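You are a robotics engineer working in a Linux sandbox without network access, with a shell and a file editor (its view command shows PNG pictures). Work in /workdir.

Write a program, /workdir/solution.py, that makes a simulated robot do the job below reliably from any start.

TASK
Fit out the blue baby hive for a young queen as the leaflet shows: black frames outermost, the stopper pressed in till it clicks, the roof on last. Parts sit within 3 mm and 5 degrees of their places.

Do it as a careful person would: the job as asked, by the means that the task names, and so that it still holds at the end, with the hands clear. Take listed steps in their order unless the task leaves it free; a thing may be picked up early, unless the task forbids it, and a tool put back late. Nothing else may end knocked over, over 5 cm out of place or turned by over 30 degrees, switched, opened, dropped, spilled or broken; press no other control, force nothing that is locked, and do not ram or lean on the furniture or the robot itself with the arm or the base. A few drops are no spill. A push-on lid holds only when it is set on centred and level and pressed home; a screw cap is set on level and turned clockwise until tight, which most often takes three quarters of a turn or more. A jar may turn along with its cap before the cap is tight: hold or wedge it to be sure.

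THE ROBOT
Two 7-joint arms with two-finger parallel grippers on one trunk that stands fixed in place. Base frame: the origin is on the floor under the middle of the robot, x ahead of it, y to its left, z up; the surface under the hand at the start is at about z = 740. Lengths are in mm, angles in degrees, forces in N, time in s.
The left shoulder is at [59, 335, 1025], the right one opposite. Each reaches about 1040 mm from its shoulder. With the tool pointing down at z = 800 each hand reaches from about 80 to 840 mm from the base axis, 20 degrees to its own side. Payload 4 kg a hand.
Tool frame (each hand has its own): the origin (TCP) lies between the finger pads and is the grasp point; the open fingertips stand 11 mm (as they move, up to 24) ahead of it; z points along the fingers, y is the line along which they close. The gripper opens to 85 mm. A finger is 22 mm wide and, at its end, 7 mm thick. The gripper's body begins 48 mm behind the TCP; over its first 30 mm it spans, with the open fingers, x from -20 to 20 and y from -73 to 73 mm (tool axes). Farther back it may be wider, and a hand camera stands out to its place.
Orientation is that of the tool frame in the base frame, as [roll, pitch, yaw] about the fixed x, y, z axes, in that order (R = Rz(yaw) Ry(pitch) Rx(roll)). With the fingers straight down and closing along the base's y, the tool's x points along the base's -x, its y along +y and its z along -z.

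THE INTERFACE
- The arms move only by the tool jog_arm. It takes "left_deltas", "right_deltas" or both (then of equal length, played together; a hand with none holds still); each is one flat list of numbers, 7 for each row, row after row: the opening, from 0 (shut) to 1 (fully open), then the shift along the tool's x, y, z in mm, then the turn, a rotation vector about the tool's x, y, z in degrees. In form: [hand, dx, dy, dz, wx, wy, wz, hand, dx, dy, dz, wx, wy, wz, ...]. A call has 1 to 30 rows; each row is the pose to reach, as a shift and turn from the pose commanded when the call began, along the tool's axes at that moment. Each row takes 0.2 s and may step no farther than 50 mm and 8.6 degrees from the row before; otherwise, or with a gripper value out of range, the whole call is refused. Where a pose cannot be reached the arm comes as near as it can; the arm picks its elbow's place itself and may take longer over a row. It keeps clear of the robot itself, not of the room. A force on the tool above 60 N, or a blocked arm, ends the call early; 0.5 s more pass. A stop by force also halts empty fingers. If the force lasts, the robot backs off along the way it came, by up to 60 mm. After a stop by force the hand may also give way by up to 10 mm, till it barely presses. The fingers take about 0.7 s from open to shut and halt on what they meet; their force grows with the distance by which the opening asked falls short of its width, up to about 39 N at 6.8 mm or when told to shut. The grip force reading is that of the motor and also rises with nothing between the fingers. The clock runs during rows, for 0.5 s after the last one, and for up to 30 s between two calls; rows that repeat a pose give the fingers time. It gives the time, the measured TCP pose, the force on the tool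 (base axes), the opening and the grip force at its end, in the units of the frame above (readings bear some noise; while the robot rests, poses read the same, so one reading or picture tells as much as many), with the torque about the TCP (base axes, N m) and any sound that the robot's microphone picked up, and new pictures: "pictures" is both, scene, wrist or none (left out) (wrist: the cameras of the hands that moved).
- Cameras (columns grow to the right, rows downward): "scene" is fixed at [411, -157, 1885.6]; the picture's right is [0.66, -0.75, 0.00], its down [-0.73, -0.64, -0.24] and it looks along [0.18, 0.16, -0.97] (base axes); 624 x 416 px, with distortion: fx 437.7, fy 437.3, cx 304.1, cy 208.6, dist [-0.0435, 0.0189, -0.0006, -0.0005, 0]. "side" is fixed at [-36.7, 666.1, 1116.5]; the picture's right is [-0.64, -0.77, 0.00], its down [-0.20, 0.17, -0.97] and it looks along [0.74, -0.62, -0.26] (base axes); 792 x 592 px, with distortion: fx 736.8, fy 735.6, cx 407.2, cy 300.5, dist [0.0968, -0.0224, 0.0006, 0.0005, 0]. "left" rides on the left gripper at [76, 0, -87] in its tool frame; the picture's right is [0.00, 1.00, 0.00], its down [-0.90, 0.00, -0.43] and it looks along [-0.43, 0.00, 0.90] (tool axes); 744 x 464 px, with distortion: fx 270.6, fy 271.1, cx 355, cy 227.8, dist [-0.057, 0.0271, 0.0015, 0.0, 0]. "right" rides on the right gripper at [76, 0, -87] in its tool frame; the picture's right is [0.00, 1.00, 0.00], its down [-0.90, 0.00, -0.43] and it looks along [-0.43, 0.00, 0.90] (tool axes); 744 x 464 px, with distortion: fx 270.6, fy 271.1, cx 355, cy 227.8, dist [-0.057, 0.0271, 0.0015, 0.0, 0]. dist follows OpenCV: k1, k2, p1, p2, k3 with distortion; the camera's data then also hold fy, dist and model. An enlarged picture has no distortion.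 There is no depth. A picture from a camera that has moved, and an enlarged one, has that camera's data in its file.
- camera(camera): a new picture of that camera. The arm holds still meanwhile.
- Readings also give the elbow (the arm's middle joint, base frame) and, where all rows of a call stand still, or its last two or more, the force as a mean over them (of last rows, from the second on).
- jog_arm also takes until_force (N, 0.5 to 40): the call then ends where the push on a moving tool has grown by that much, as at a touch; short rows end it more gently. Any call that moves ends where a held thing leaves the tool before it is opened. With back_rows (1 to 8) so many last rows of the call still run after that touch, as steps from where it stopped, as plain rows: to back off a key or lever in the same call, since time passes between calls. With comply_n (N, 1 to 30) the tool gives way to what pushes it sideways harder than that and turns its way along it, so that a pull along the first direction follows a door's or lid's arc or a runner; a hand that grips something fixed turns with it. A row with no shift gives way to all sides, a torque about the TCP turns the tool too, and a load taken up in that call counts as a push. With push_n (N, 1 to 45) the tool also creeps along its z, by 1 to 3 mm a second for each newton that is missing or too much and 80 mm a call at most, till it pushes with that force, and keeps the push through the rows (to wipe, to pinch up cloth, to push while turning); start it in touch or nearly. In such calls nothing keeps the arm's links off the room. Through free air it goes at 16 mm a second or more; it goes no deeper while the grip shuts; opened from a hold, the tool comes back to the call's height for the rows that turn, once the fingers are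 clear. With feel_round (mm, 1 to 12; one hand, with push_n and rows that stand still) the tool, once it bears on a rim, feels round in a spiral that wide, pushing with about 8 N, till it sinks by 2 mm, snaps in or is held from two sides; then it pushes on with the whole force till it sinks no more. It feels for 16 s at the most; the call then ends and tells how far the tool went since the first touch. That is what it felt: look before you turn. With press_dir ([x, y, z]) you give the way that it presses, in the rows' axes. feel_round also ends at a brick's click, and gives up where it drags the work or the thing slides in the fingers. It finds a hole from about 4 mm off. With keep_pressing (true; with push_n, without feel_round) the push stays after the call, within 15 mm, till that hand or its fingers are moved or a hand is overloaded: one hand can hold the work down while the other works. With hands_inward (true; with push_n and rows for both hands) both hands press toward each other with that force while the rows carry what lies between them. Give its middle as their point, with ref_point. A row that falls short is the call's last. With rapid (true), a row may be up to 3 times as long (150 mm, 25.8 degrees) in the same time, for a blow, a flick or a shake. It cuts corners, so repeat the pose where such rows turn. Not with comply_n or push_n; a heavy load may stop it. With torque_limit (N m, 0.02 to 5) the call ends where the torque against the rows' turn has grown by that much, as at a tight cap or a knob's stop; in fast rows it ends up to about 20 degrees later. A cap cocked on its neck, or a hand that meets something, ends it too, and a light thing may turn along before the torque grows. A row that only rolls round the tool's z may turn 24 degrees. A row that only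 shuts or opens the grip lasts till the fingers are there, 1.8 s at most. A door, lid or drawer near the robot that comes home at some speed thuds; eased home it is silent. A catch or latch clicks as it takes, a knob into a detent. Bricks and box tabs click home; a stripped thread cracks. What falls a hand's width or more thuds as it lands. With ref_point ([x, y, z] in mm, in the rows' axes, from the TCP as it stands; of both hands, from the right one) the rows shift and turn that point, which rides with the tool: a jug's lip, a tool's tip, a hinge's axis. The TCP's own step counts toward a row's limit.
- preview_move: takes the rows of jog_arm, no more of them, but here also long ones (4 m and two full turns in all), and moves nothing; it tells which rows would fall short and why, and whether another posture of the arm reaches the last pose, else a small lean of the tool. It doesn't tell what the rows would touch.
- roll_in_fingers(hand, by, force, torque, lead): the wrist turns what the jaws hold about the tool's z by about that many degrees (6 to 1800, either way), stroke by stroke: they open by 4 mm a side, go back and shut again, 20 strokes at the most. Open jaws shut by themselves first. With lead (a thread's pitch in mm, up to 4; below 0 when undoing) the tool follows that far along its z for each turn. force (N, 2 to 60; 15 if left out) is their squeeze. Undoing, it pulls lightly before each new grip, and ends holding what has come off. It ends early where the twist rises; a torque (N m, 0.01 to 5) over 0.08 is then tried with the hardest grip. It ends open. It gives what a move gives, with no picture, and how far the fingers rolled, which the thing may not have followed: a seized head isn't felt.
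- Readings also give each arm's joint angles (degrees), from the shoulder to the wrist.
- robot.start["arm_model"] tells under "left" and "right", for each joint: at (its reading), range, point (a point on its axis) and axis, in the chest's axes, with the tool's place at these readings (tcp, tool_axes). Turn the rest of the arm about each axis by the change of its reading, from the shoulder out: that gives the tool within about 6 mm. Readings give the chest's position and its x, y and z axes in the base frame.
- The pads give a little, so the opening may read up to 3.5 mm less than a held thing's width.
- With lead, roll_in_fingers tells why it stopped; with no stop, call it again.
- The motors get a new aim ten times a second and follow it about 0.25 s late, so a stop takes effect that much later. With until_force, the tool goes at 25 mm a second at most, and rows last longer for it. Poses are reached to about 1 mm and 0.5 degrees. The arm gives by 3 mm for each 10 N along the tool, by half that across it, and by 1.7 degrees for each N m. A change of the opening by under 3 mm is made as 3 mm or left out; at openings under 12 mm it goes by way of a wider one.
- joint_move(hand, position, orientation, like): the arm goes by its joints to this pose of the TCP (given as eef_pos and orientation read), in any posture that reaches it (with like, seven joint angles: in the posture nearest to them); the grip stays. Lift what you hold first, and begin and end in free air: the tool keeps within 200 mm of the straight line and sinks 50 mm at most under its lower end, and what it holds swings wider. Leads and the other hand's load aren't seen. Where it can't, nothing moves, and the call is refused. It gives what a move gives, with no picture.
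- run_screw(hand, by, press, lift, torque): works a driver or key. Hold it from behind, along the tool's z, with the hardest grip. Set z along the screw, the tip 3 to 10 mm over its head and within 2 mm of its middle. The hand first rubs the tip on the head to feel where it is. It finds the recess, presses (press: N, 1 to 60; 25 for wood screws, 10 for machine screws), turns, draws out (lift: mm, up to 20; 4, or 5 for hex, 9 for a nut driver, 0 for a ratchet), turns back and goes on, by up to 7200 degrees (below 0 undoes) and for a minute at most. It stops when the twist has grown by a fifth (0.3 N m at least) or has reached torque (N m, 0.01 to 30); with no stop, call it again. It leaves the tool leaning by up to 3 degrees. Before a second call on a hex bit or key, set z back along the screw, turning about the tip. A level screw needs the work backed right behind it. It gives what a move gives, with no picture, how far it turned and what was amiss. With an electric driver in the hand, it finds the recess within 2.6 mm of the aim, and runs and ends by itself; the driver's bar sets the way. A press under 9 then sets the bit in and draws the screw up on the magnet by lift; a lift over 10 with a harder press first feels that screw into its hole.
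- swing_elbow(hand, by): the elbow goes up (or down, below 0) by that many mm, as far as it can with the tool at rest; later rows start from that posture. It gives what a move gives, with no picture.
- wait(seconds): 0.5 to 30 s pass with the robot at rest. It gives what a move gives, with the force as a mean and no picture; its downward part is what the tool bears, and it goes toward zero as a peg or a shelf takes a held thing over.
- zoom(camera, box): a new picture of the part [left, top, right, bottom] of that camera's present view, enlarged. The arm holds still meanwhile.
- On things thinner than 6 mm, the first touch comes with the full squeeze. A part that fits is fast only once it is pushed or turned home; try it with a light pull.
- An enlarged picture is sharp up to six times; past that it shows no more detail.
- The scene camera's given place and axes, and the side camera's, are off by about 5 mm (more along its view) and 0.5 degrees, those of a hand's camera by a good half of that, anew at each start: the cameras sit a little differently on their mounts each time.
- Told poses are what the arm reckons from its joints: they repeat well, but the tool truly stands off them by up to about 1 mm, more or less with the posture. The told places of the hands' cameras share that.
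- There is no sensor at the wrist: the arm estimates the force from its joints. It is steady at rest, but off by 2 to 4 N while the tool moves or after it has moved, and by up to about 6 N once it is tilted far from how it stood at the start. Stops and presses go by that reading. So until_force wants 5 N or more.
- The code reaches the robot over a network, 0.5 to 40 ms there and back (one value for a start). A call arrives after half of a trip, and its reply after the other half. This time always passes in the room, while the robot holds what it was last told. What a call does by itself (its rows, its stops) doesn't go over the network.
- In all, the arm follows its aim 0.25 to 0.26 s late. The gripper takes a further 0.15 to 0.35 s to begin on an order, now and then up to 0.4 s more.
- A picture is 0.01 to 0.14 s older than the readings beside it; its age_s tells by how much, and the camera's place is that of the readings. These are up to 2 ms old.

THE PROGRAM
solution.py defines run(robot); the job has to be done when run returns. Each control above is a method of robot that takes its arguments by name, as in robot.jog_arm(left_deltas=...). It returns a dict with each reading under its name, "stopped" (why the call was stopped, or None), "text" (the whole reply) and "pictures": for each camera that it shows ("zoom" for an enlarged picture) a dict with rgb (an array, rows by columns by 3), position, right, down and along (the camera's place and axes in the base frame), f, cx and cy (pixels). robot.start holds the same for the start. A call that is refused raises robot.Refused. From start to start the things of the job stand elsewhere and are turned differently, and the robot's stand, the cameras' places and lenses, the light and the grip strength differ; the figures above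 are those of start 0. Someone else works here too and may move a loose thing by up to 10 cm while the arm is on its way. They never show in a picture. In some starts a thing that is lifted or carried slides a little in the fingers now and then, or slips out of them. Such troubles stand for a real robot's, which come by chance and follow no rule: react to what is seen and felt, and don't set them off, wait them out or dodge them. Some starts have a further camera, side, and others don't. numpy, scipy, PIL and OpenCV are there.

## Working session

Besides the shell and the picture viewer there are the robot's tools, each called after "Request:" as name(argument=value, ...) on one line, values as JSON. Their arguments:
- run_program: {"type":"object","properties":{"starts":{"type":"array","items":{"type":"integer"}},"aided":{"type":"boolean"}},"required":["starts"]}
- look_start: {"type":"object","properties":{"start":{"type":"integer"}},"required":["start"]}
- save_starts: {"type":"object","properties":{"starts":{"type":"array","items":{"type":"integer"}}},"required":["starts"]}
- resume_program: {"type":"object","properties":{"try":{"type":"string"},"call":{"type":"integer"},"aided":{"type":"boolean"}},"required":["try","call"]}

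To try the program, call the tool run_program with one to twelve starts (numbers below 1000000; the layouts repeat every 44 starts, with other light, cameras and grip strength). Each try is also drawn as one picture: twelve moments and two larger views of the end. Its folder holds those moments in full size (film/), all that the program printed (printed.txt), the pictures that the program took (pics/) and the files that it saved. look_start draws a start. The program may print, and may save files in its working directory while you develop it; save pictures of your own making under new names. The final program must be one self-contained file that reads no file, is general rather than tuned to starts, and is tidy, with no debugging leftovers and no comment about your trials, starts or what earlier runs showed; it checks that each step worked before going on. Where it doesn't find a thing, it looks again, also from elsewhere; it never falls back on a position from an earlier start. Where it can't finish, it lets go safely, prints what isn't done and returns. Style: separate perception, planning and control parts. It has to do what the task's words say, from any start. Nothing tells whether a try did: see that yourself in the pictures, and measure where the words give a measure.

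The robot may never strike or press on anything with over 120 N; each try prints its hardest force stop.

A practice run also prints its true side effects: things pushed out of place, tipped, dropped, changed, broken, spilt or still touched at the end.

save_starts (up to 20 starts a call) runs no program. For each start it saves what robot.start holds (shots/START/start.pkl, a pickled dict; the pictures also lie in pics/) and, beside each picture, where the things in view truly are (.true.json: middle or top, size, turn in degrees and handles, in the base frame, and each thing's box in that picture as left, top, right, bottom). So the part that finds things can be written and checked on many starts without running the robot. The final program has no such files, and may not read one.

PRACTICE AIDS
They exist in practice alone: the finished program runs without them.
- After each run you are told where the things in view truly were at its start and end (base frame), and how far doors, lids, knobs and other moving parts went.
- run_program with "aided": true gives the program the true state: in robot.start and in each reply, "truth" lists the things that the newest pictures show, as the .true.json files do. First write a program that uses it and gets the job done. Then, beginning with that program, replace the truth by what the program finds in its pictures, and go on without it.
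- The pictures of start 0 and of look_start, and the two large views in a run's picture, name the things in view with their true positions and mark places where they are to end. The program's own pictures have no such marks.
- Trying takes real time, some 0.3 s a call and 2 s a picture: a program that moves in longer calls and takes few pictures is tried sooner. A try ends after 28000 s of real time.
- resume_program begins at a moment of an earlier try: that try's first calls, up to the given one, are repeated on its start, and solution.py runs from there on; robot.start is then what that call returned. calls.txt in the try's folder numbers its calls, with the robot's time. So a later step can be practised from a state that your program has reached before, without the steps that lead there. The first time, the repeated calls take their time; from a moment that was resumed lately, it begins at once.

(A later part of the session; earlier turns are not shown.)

View /workdir/m.png

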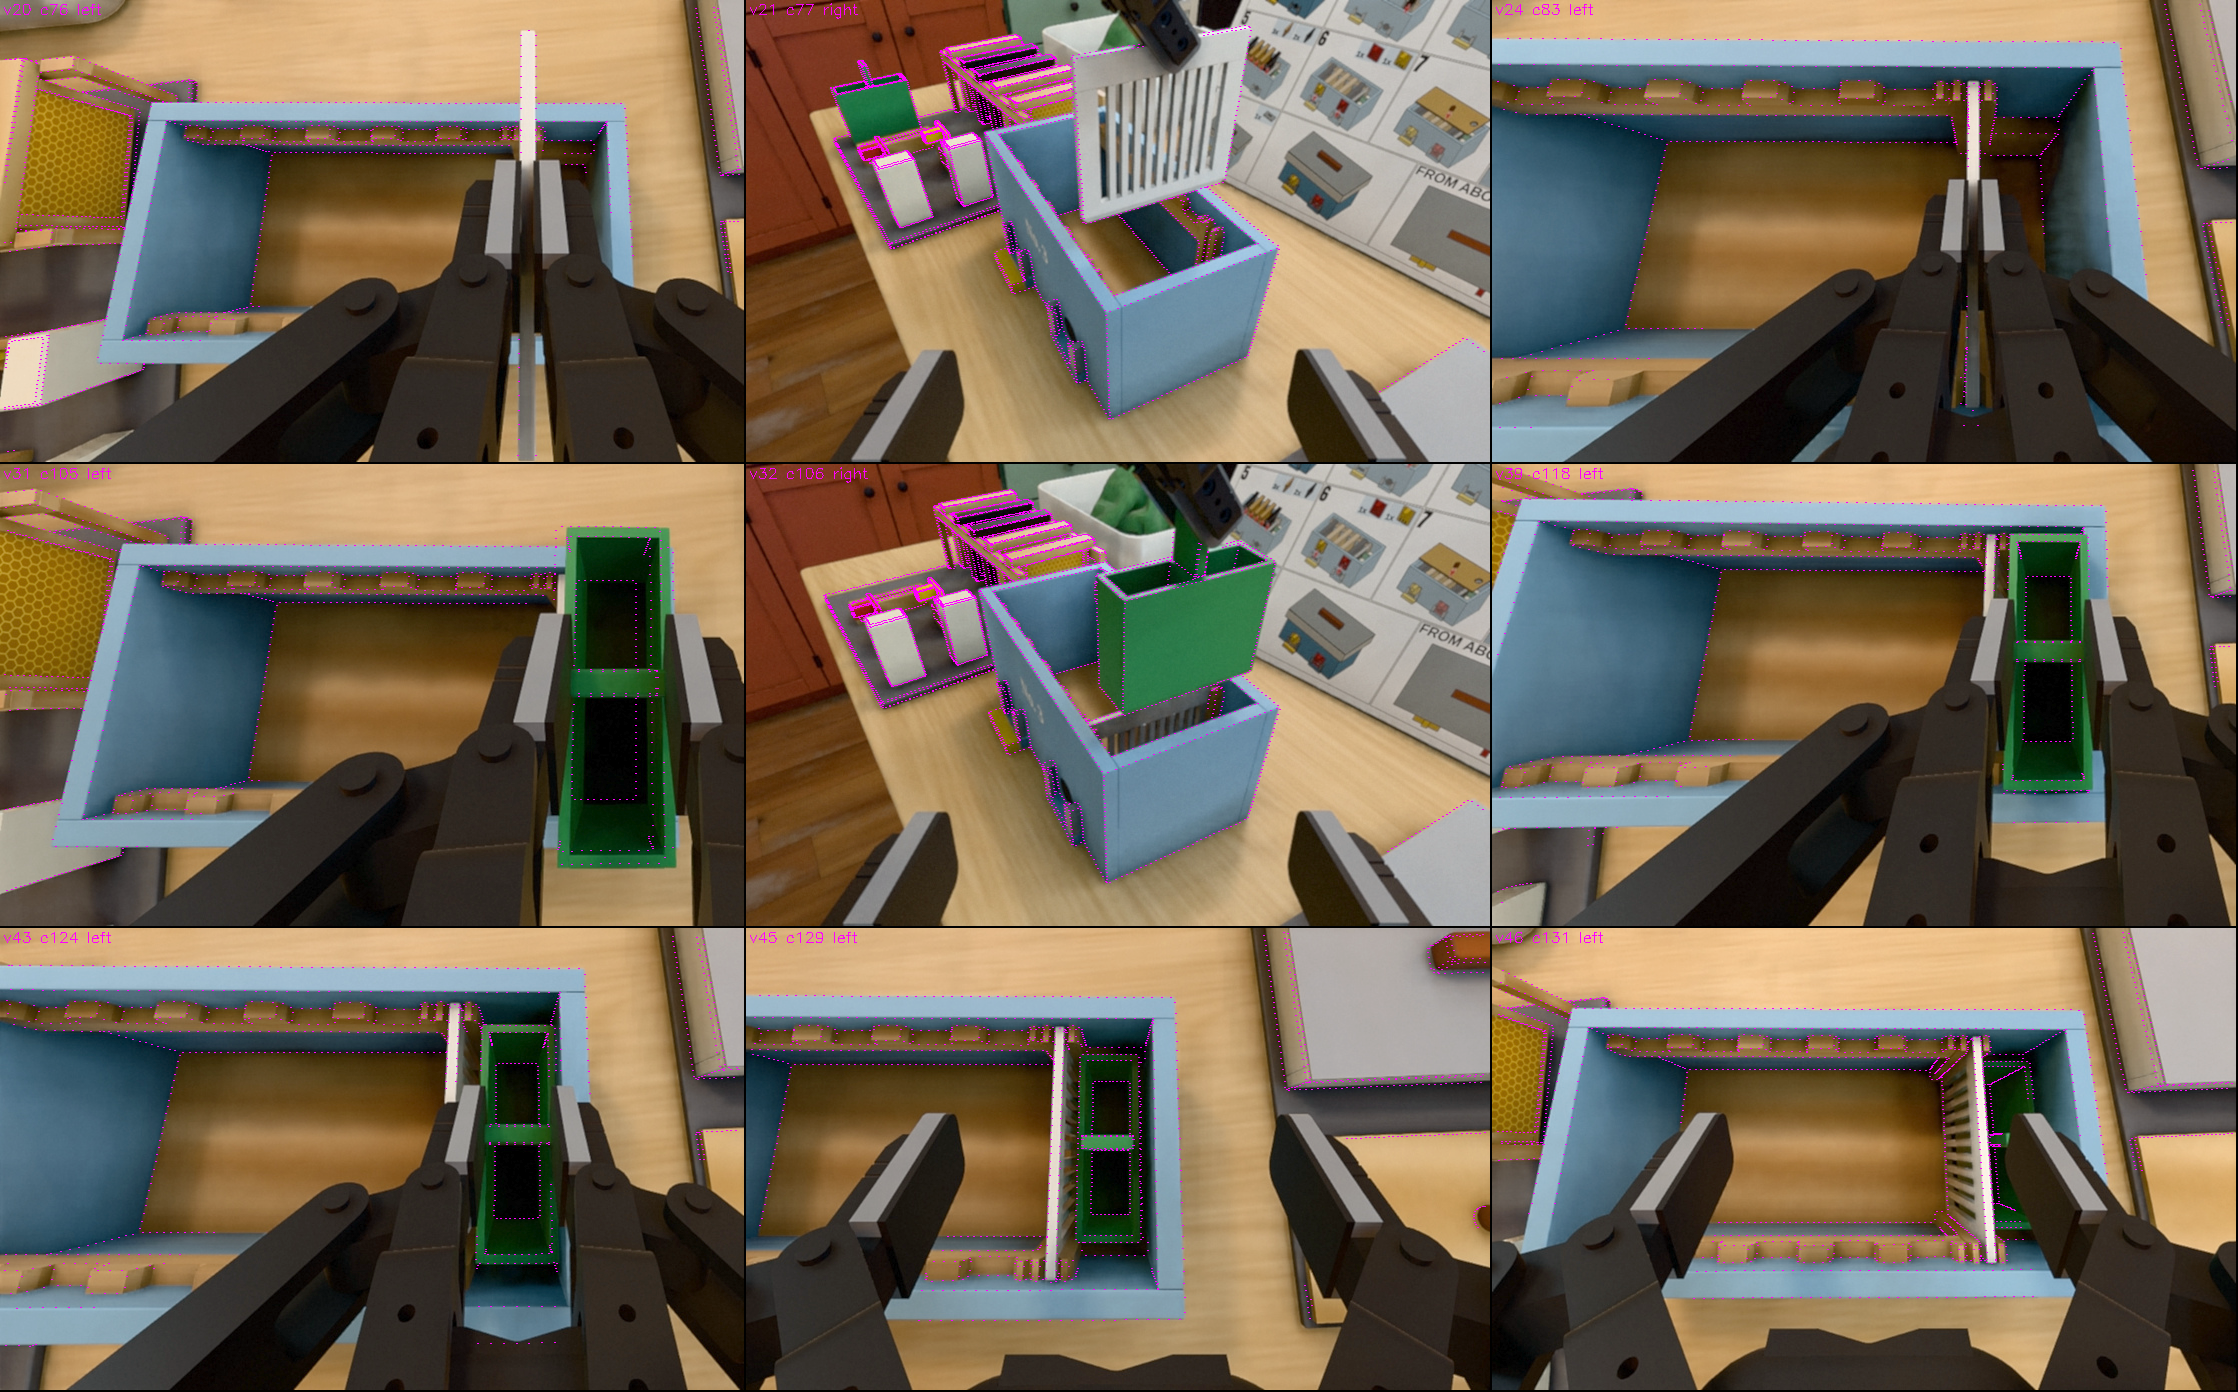

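```bash
cd /workdir && ls -la . src dev runs && wc -l src/*.py && cat src/a_geom.py src/b_shape.py src/c_kit.py
```

```text
.:
total 3572
drwxr-xr-x  8 agent agent    4096 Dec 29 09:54 .
drwxr-xr-x 22 root  root     4096 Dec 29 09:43 ..
drwxr-xr-x  2 agent agent    4096 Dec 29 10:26 dev
-rw-r--r--  1 agent agent 3550224 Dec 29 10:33 m.png
drwxr-xr-x  2 agent agent    4096 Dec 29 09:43 pics
drwxr-xr-x 15 agent agent    4096 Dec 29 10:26 runs
drwxr-xr-x 22 agent agent    4096 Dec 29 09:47 shots
-rw-r--r--  1 agent agent   72371 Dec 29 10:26 solution.py
drwxr-xr-x  2 agent agent    4096 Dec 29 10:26 src
drwxr-xr-x  3 agent agent    4096 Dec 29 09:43 start0

dev:
total 144
drwxr-xr-x 2 agent agent 4096 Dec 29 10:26 .
drwxr-xr-x 8 agent agent 4096 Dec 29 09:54 ..
-rw-r--r-- 1 agent agent 3044 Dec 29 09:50 base.py
-rw-r--r-- 1 agent agent  437 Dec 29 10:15 build.py
-rw-r--r-- 1 agent agent 1684 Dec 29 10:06 col.py
-rw-r--r-- 1 agent agent 8308 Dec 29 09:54 core.py
-rw-r--r-- 1 agent agent 1329 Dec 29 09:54 f1.pkl
-rw-r--r-- 1 agent agent 1026 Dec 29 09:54 f1.py
-rw-r--r-- 1 agent agent 2096 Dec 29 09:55 f2.pkl
-rw-r--r-- 1 agent agent  704 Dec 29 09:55 f2.py
-rw-r--r-- 1 agent agent 5481 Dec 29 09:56 f3.pkl
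-rw-r--r-- 1 agent agent 1231 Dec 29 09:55 f3.py
-rw-r--r-- 1 agent agent 6738 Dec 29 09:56 f4.pkl
-rw-r--r-- 1 agent agent 1196 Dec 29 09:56 f4.py
-rw-r--r-- 1 agent agent  770 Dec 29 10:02 f5.py
-rw-r--r-- 1 agent agent 1856 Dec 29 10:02 f6.py
-rw-r--r-- 1 agent agent 3016 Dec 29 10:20 hooks.py
-rw-r--r-- 1 agent agent  754 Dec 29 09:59 k1.py
-rw-r--r-- 1 agent agent 1248 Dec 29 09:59 kin.py
-rw-r--r-- 1 agent agent 1027 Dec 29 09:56 lay.py
-rw-r--r-- 1 agent agent  519 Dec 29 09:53 lm.py
-rw-r--r-- 1 agent agent 2193 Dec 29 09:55 models.py
-rw-r--r-- 1 agent agent  558 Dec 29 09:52 mont.py
-rw-r--r-- 1 agent agent 1165 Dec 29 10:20 off.py
-rw-r--r-- 1 agent agent  408 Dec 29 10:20 ov.py
-rw-r--r-- 1 agent agent 1262 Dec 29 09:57 reach.py
-rw-r--r-- 1 agent agent  910 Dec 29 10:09 show.py
-rw-r--r-- 1 agent agent 1704 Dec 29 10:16 survey.py
-rw-r--r-- 1 agent agent 1577 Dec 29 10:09 t1.py
-rw-r--r-- 1 agent agent 1679 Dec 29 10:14 t2.py
-rw-r--r-- 1 agent agent 1288 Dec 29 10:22 t3.py
-rw-r--r-- 1 agent agent 2496 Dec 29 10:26 trace.py

runs:
total 60
drwxr-xr-x 15 agent agent 4096 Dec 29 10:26 .
drwxr-xr-x  8 agent agent 4096 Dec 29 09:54 ..
drwxr-xr-x  4 agent agent 4096 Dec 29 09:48 002_start0
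drwxr-xr-x  4 agent agent 4096 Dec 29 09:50 003_start0
drwxr-xr-x  4 agent agent 4096 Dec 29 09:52 004_start0
drwxr-xr-x  3 agent agent 4096 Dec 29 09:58 005_start6
drwxr-xr-x  4 agent agent 4096 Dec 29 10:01 006_start0
drwxr-xr-x  4 agent agent 4096 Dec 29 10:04 007_start0
drwxr-xr-x  4 agent agent 4096 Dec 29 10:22 008_start0
drwxr-xr-x  4 agent agent 4096 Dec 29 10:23 008_start13
drwxr-xr-x  4 agent agent 4096 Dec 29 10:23 008_start15
drwxr-xr-x  4 agent agent 4096 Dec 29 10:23 008_start2
drwxr-xr-x  4 agent agent 4096 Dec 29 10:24 008_start7
drwxr-xr-x  4 agent agent 4096 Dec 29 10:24 008_start9
drwxr-xr-x  4 agent agent 4096 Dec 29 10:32 009_start1

src:
total 84
drwxr-xr-x 2 agent agent  4096 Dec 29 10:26 .
drwxr-xr-x 8 agent agent  4096 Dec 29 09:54 ..
-rw-r--r-- 1 agent agent  2239 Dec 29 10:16 a_geom.py
-rw-r--r-- 1 agent agent  6595 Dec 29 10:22 b_shape.py
-rw-r--r-- 1 agent agent  7987 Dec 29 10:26 c_kit.py
-rw-r--r-- 1 agent agent 21888 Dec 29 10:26 d_vision.py
-rw-r--r-- 1 agent agent  7951 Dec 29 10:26 e_plan.py
-rw-r--r-- 1 agent agent  7812 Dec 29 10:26 f_control.py
-rw-r--r-- 1 agent agent 12383 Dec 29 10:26 g_job.py
   84 src/a_geom.py
  136 src/b_shape.py
  194 src/c_kit.py
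  462 src/d_vision.py
  174 src/e_plan.py
  181 src/f_control.py
  274 src/g_job.py
 1505 total
"""Fits out the baby hive in the order of its leaflet.

Every part is found and measured by fitting its shape to the pictures of the
hand cameras. One hand works while the other watches from the side.
"""
from dataclasses import dataclass
from functools import lru_cache
from itertools import product

import cv2
import numpy as np
from scipy.optimize import least_squares
from scipy.spatial import ConvexHull
from scipy.spatial.transform import Rotation

# ======================================================================
# Geometry (mm and degrees; poses are 4 x 4 matrices)
# ======================================================================

UP = np.array([0.0, 0.0, 1.0])


def pose(rotation=None, position=(0.0, 0.0, 0.0)):
    matrix = np.eye(4)
    if rotation is not None:
        matrix[:3, :3] = rotation
    matrix[:3, 3] = position
    return matrix


def shift(x=0.0, y=0.0, z=0.0):
    return pose(None, (x, y, z))


def turn(axis, degrees):
    return pose(Rotation.from_euler(axis, degrees, degrees=True).as_matrix())


def upright(x, y, z, yaw):
    return shift(x, y, z) @ turn("z", yaw)


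def inv(matrix):
    return pose(matrix[:3, :3].T, -matrix[:3, :3].T @ matrix[:3, 3])


def nearest_rotation(matrix):
    left, _, right = np.linalg.svd(matrix)
    return left @ right


def apply(matrix, points):
    return np.asarray(points, float) @ matrix[:3, :3].T + matrix[:3, 3]


def from_twist(twist):
    """Pose from a shift and a rotation vector."""
    return pose(Rotation.from_rotvec(twist[3:], degrees=True).as_matrix(), twist[:3])


def to_twist(matrix):
    return np.r_[matrix[:3, 3], Rotation.from_matrix(matrix[:3, :3]).as_rotvec(degrees=True)]


def gap(first, second):
    """Distance and angle between two poses."""
    twist = to_twist(inv(first) @ second)
    return np.linalg.norm(twist[:3]), np.linalg.norm(twist[3:])


def yaw_of(matrix):
    return np.degrees(np.arctan2(matrix[1, 0], matrix[0, 0]))


def lean_of(matrix):
    return np.degrees(np.arccos(np.clip(matrix[2, 2], -1.0, 1.0)))


def wrap(degrees, period=360.0):
    return (degrees + period / 2) % period - period / 2


def unit(vectors):
    return vectors / np.maximum(np.linalg.norm(vectors, axis=-1, keepdims=True), 1e-9)


# ======================================================================
# Shapes: unions of convex solids
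# ======================================================================

@dataclass
class Solid:
    corners: np.ndarray
    colour: str = ""


def block(xs, ys, zs, colour="", bevel=0.0):
    """A box, with all its edges bevelled on request."""
    corners = np.array(list(product(xs, ys, zs)), float)
    if bevel:
        inward = np.sign(corners.mean(0) - corners) * bevel
        corners = np.concatenate([corners + inward * (1 - axis) for axis in np.eye(3)])
    return Solid(corners, colour)


def stack(levels, colour=""):
    """The hull of level rectangles, each given as (xs, ys, z)."""
    corners = [(x, y, z) for xs, ys, z in levels for x in xs for y in ys]
    return Solid(np.array(corners, float), colour)


def ring(radius, z, x=0.0, sides=32):
    angles = np.arange(sides) * 2 * np.pi / sides
    return np.c_[x + radius * np.cos(angles), radius * np.sin(angles), np.full(sides, z)]


def turned(profile, colour=""):
    """A round solid from pairs of radius and height."""
    return Solid(np.concatenate([ring(radius, z) for radius, z in profile]), colour)


def both(half):
    return (-half, half)


def mirrored(side, *values):
    return tuple(side * value for value in values)


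class Shape:
    """Solids, with points sampled along their edges and on their faces."""

    def __init__(self, solids, lines=(), spacing=3.0):
        self.solids = solids
        self.hulls = [ConvexHull(solid.corners) for solid in solids]
        planes = [np.unique(hull.equations.round(5), axis=0) for hull in self.hulls]
        self.first_plane = np.cumsum([0] + [len(group) for group in planes[:-1]])
        self.planes = np.concatenate(planes).astype(np.float32)
        self.corners = np.concatenate([solid.corners for solid in solids])
        self.low, self.high = self.corners.min(0), self.corners.max(0)
        self.centre = (self.low + self.high) / 2
        self.radius = np.linalg.norm(self.high - self.centre)
        self.box = np.array(list(product(*zip(self.low, self.high))))
        self.spacing = spacing
        self._sample_edges(lines)
        self._sample_faces()

    def distance(self, points):
        """Distance of points from the shape: negative inside, too small off corners."""
        heights = np.asarray(points, np.float32) @ self.planes[:, :3].T + self.planes[:, 3]
        return np.maximum.reduceat(heights, self.first_plane, axis=1).min(1)

    def hides(self, points, eye, skin=0.15):
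        """Which of the points the shape hides from the eye."""
        rays = eye - points
        share = np.clip(((self.centre - points) * rays).sum(1) / (rays * rays).sum(1), 0, 1)
        near = np.linalg.norm(points + share[:, None] * rays - self.centre, axis=1) < self.radius
        hidden = np.zeros(len(points), bool)
        if near.any():
            normals, offsets = self.planes[:, :3], self.planes[:, 3] + np.float32(skin)
            start = points[near].astype(np.float32) @ normals.T + offsets
            end = normals @ eye.astype(np.float32) + offsets
            with np.errstate(divide="ignore", invalid="ignore"):
                crossing = start / (start - end)
            enter = np.where(start > 0, np.where(end > 0, 2, crossing), 0)
            leave = np.where((end > 0) & (start <= 0), crossing, 1)
            hidden[near] = (np.maximum.reduceat(enter, self.first_plane, axis=1)
                            < np.minimum.reduceat(leave, self.first_plane, axis=1)).any(1)
        return hidden

    def _along(self, first, second):
        count = max(1, round(np.linalg.norm(second - first) / self.spacing))
        return first + ((np.arange(count) + 0.5) / count)[:, None] * (second - first)

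    def _sample_edges(self, lines):
        rows, colours = [], []
        for solid, hull in zip(self.solids, self.hulls):
            for face, neighbours in enumerate(hull.neighbors):
                for corner, other in enumerate(neighbours):
                    normals = hull.equations[[face, other], :3]
                    if other < face or normals[0] @ normals[1] > 0.9995:
                        continue
                    first, second = solid.corners[np.delete(hull.simplices[face], corner)]
                    for point in self._along(first, second):
                        rows.append((point, unit(second - first), *normals))
                        colours.append(solid.colour)
        points, _, first, second = np.array(rows).transpose(1, 0, 2)
        cosine = (first * second).sum(1, keepdims=True)
        into_first, into_second = unit(cosine * first - second), unit(cosine * second - first)
        first_covered, second_covered, buried = (
            self.distance(points + 0.3 * way) < 0
            for way in (first + into_first, second + into_second, first + second))
        convex = ~(first_covered | second_covered | buried)
        concave = buried & (first_covered ^ second_covered)
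        kept = np.flatnonzero(convex | concave)
        rows, colours = [rows[i] for i in kept], [colours[i] for i in kept]
        concave = list(concave[kept])
        for line in lines:
            for first, second in zip(line[:-1], line[1:]):
                for point in self._along(first, second):
                    rows.append((point, unit(second - first), UP, UP))
                    colours.append("")
                    concave.append(True)
        self.edge, self.tangent, self.first, self.second = np.array(rows).transpose(1, 0, 2)
        self.edge_colour, self.concave = np.array(colours), np.array(concave)
        self.drawn = np.arange(len(rows)) >= len(kept)
        self.sharp = (self.first * self.second).sum(1) < 0.85

    def _sample_faces(self, count=400):
        triangles = np.concatenate([s.corners[h.simplices] for s, h in zip(self.solids, self.hulls)])
        normals = np.concatenate([hull.equations[:, :3] for hull in self.hulls])
        colours = np.repeat([s.colour for s in self.solids], [len(h.simplices) for h in self.hulls])
        sides = triangles[:, 1:] - triangles[:, :1]
        areas = np.linalg.norm(np.cross(sides[:, 0], sides[:, 1]), axis=1)
        random = np.random.default_rng(0)
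        picks = random.choice(len(areas), count, p=areas / areas.sum())
        points = (random.dirichlet(np.ones(3), count)[:, :, None] * triangles[picks]).sum(1)
        free = self.distance(points + 0.3 * normals[picks]) > 0
        self.face, self.face_colour = points[free], colours[picks][free]
        self.core = (points - 1.5 * normals[picks])[free]


# ======================================================================
# The kit and the gripper. Each part's origin is the middle of its foot;
# the hive's x runs to the right along its front wall, its y to the back.
# ======================================================================

TABLE_Z = 740.0
BOARD_THICKNESS = 8.0
RIM_Z = 115.0
ROOF_Z = 100.0
NOTCH_X = (-95.0, -59.0, -23.0, 13.0, 49.0)
GUIDE_X = 59.0
FEED_HOLE_X = 94.0
RACK_X = (-100.0, -50.0, 0.0, 50.0, 100.0)
RACK_Y = 78.0


def hive_shape():
    solids = [block(both(116), both(53), (0, 10))]
    gaps = [-116.0] + [x + half for x in NOTCH_X for half in both(9.7)] + [65.0]
    posts = ((65.0, 71.7), (76.7, 83.5))
    for side in (-1, 1):
        rail = mirrored(side, 46, 53)
        solids += [block(both(126), mirrored(side, 53, 63), (0, RIM_Z), "blue"),
                   block(mirrored(side, 116, 126), both(53), (0, RIM_Z), "blue"),
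                   block((-116, 65), rail, (83, 95)),
                   block((83.5, 116), mirrored(side, 45, 53), (10, 60))]
        teeth = [(xs, 95, 103) for xs in zip(gaps[::2], gaps[1::2])]
        for (left, right), foot, top in teeth + [(xs, 10, 104) for xs in posts]:
            solids.append(stack([((left, right), rail, foot), ((left, right), rail, 99),
                                 ((left + 2, right - 2), rail, top)]))
    for x in both(GUIDE_X):
        solids.append(block((x - 27, x + 27), (-71.6, -63), (0, 11)))
        for side in (-1, 1):
            solids += [block((x + side * 21, x + side * 27), (-71.6, -63), (11, 41.5)),
                       block((x + side * 16, x + side * 21), (-71.6, -68), (11, 39.5))]
    solids.append(block((-GUIDE_X - 27, -GUIDE_X + 27), (-85, -71.6), (0, 11), "yellow"))
    return Shape(solids, spacing=4.0)


def comb_board_shape():
    solids = [block(both(140), both(145), (0, BOARD_THICKNESS), "black", bevel=1.5)]
    for side in (-1, 1):
        rail = (RACK_Y + side * 46, RACK_Y + side * 54)
        solids.append(block(both(130), rail, (81, 93.5), "wood"))
        solids += [block(mirrored(end, 122, 130), rail, (8, 81), "wood") for end in (-1, 1)]
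        solids.append(block((-45 + side * 2.5, -45 + side * 8.5), (-120, -40), (8, 28), "wood"))
        solids += [block((5, 51), (y + side * 2.5, y + side * 8.5), (8, 26), "wood")
                   for y in (-34, -104)]
    return Shape(solids, spacing=4.0)


def frame_shape(colour, sheet):
    return Shape([block(both(9), both(52), (75, 85), colour, bevel=0.6),
                  block(both(9), (-42.4, -36.4), (0, 75), colour),
                  block(both(9), (36.4, 42.4), (0, 75), colour),
                  block(both(9), both(36.4), (0, 6), colour),
                  block(both(sheet), both(36.4), (6, 75))])


def feeder_shape():
    solids = [block(both(12), both(41), (0, 3), "green"),
              block(both(12), both(3), (3, 70), "green"),
              block(both(11.2), both(3), (70, 96), "green", bevel=0.6)]
    for side in (-1, 1):
        solids += [block(mirrored(side, 12, 15), both(44), (0, 70), "green"),
                   block(both(12), mirrored(side, 41, 44), (0, 70), "green")]
    return Shape(solids, spacing=2.5)


def fondant_shape():
    inner, outer = (both(9), both(16)), (both(10.5), both(17.5))
    levels = [(*inner, 0), (*outer, 1.5), (*outer, 70.5), (*inner, 72)]
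    return Shape([stack(levels, "cream")], spacing=2.0)


def slide_shape(colour):
    return Shape([block(both(20), both(2), (0, 52), colour),
                  block(both(6), (-24, -1), (40, 52), colour, bevel=1.0)], spacing=1.5)


def cover_shape():
    hole = ring(11.8, 6, FEED_HOLE_X)
    return Shape([block(both(115), both(52), (0, 6), "wood"),
                  turned([(8, 6), (8, 20.5), (6.5, 22)], "brown")],
                 lines=[np.r_[hole, hole[:1]]])


def roof_shape():
    solids = [block(both(136), both(73), (34, 40), "grey"),
              block(both(50), both(9), (39, 58), "brown", bevel=1.8)]
    for side in (-1, 1):
        solids += [block(both(135.6), mirrored(side, 64.6, 72.6), (0, 34), "grey"),
                   block(mirrored(side, 127.6, 135.6), both(64.6), (0, 34), "grey")]
    return Shape(solids, spacing=4.0)


HIVE = hive_shape()
COMB_BOARD = comb_board_shape()
EXCLUDER = Shape([block(both(2), both(52), (0, 96), "white")])
FEEDER = feeder_shape()
FONDANT = fondant_shape()
COMB_FRAME = frame_shape("wood", 7.5)
BLACK_FRAME = frame_shape("black", 1.5)
ENTRANCE_SLIDE = slide_shape("yellow")
VENT_SLIDE = slide_shape("red")
COVER = cover_shape()
STOPPER = Shape([turned([(10.5, 0), (11.6, 1.2), (11.6, 6)], "orange"),
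                 turned([(16, 6), (16, 16.5), (14.5, 18)], "orange")], spacing=2.0)
ROOF = roof_shape()

RACK = [(x, RACK_Y, 18.0) for x in RACK_X]
SLIDE_SLOTS = [(28.0, y, BOARD_THICKNESS) for y in (-34.0, -104.0)]
HOLDERS = {COMB_FRAME: RACK, BLACK_FRAME: RACK, EXCLUDER: [(-45.0, -80.0, BOARD_THICKNESS)],
           ENTRANCE_SLIDE: SLIDE_SLOTS, VENT_SLIDE: SLIDE_SLOTS}


def finger_reach(width):
    """How far the fingertips stand ahead of the TCP at an opening."""
    return 24.0 - 13.0 * (max(width - 10.0, 0.0) / 75.0) ** 2


@lru_cache(maxsize=None)
def gripper_shape(width):
    """The gripper and the wrist behind it, in the tool frame."""
    pad, tip = width / 2, finger_reach(width)
    solids = [turned([(38, -72), (45, -150), (45, -330)]),
              block((60, 100), both(22), (-135, -104))]
    for side in (-1, 1):
        solids += [
            block(both(11), mirrored(side, pad, pad + 7), (tip - 37.5, tip)),
            block(both(7.5), mirrored(side, pad + 7, pad + 13.5), (tip - 40, tip - 6)),
            stack([(both(19.5), mirrored(side, pad + 1, pad + 14), tip - 38),
                   (both(19.5), mirrored(side, 5, 20), -78)]),
            stack([(both(14), mirrored(side, pad + 14, pad + 30), tip - 43),
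                   (both(14), mirrored(side, pad + 14, pad + 34), tip - 51),
                   (both(14), mirrored(side, 40, 66 + width / 12), -60),
                   (both(14), mirrored(side, 25, 66 + width / 12), -80)])]
    return Shape(solids)


@dataclass(eq=False)
class Thing:
    """A shape at a pose. It looks the same when turned about its z by the symmetry."""
    name: str
    shape: Shape
    pose: np.ndarray = None
    symmetry: float = 360.0

    def points(self, local):
        return apply(self.pose, local)

    def middle(self):
        return self.points(self.shape.centre)

    def box(self, margin=0.0):
        return self.points(self.shape.box + margin * np.sign(self.shape.box - self.shape.centre))

    def at(self, new_pose):
        return Thing(self.name, self.shape, new_pose, self.symmetry)

    def face(self, yaw):
        """Of its poses that look the same, takes the one nearest to a yaw."""
        rest = wrap(yaw - yaw_of(self.pose))
        self.pose = self.pose @ turn("z", rest - wrap(rest, self.symmetry))


def depth_of_points(points, shape, margin=25.0):
    """The least distance of points from a shape, up to the margin."""
    near = points[((points > shape.low - margin) & (points < shape.high + margin)).all(1)]
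    return min(margin, shape.distance(near).min()) if len(near) else margin


def clearance(thing, others):
    """The least distance between a thing and others; negative where they overlap."""
    least = 25.0
    for other in others:
        if other is not thing:
            into_other = inv(other.pose) @ thing.pose
            least = min(least, depth_of_points(apply(into_other, thing.shape.edge), other.shape),
                        depth_of_points(apply(inv(into_other), other.shape.edge), thing.shape))
    return least


def overlaps(thing, others):
    """Whether a good part of a thing lies within another one."""
    core = thing.points(thing.shape.core)
    return any((other.shape.distance(apply(inv(other.pose), core)) < 0).mean() > 0.2
               for other in others)


def lowest(thing):
    return thing.points(thing.shape.corners)[:, 2].min()
```

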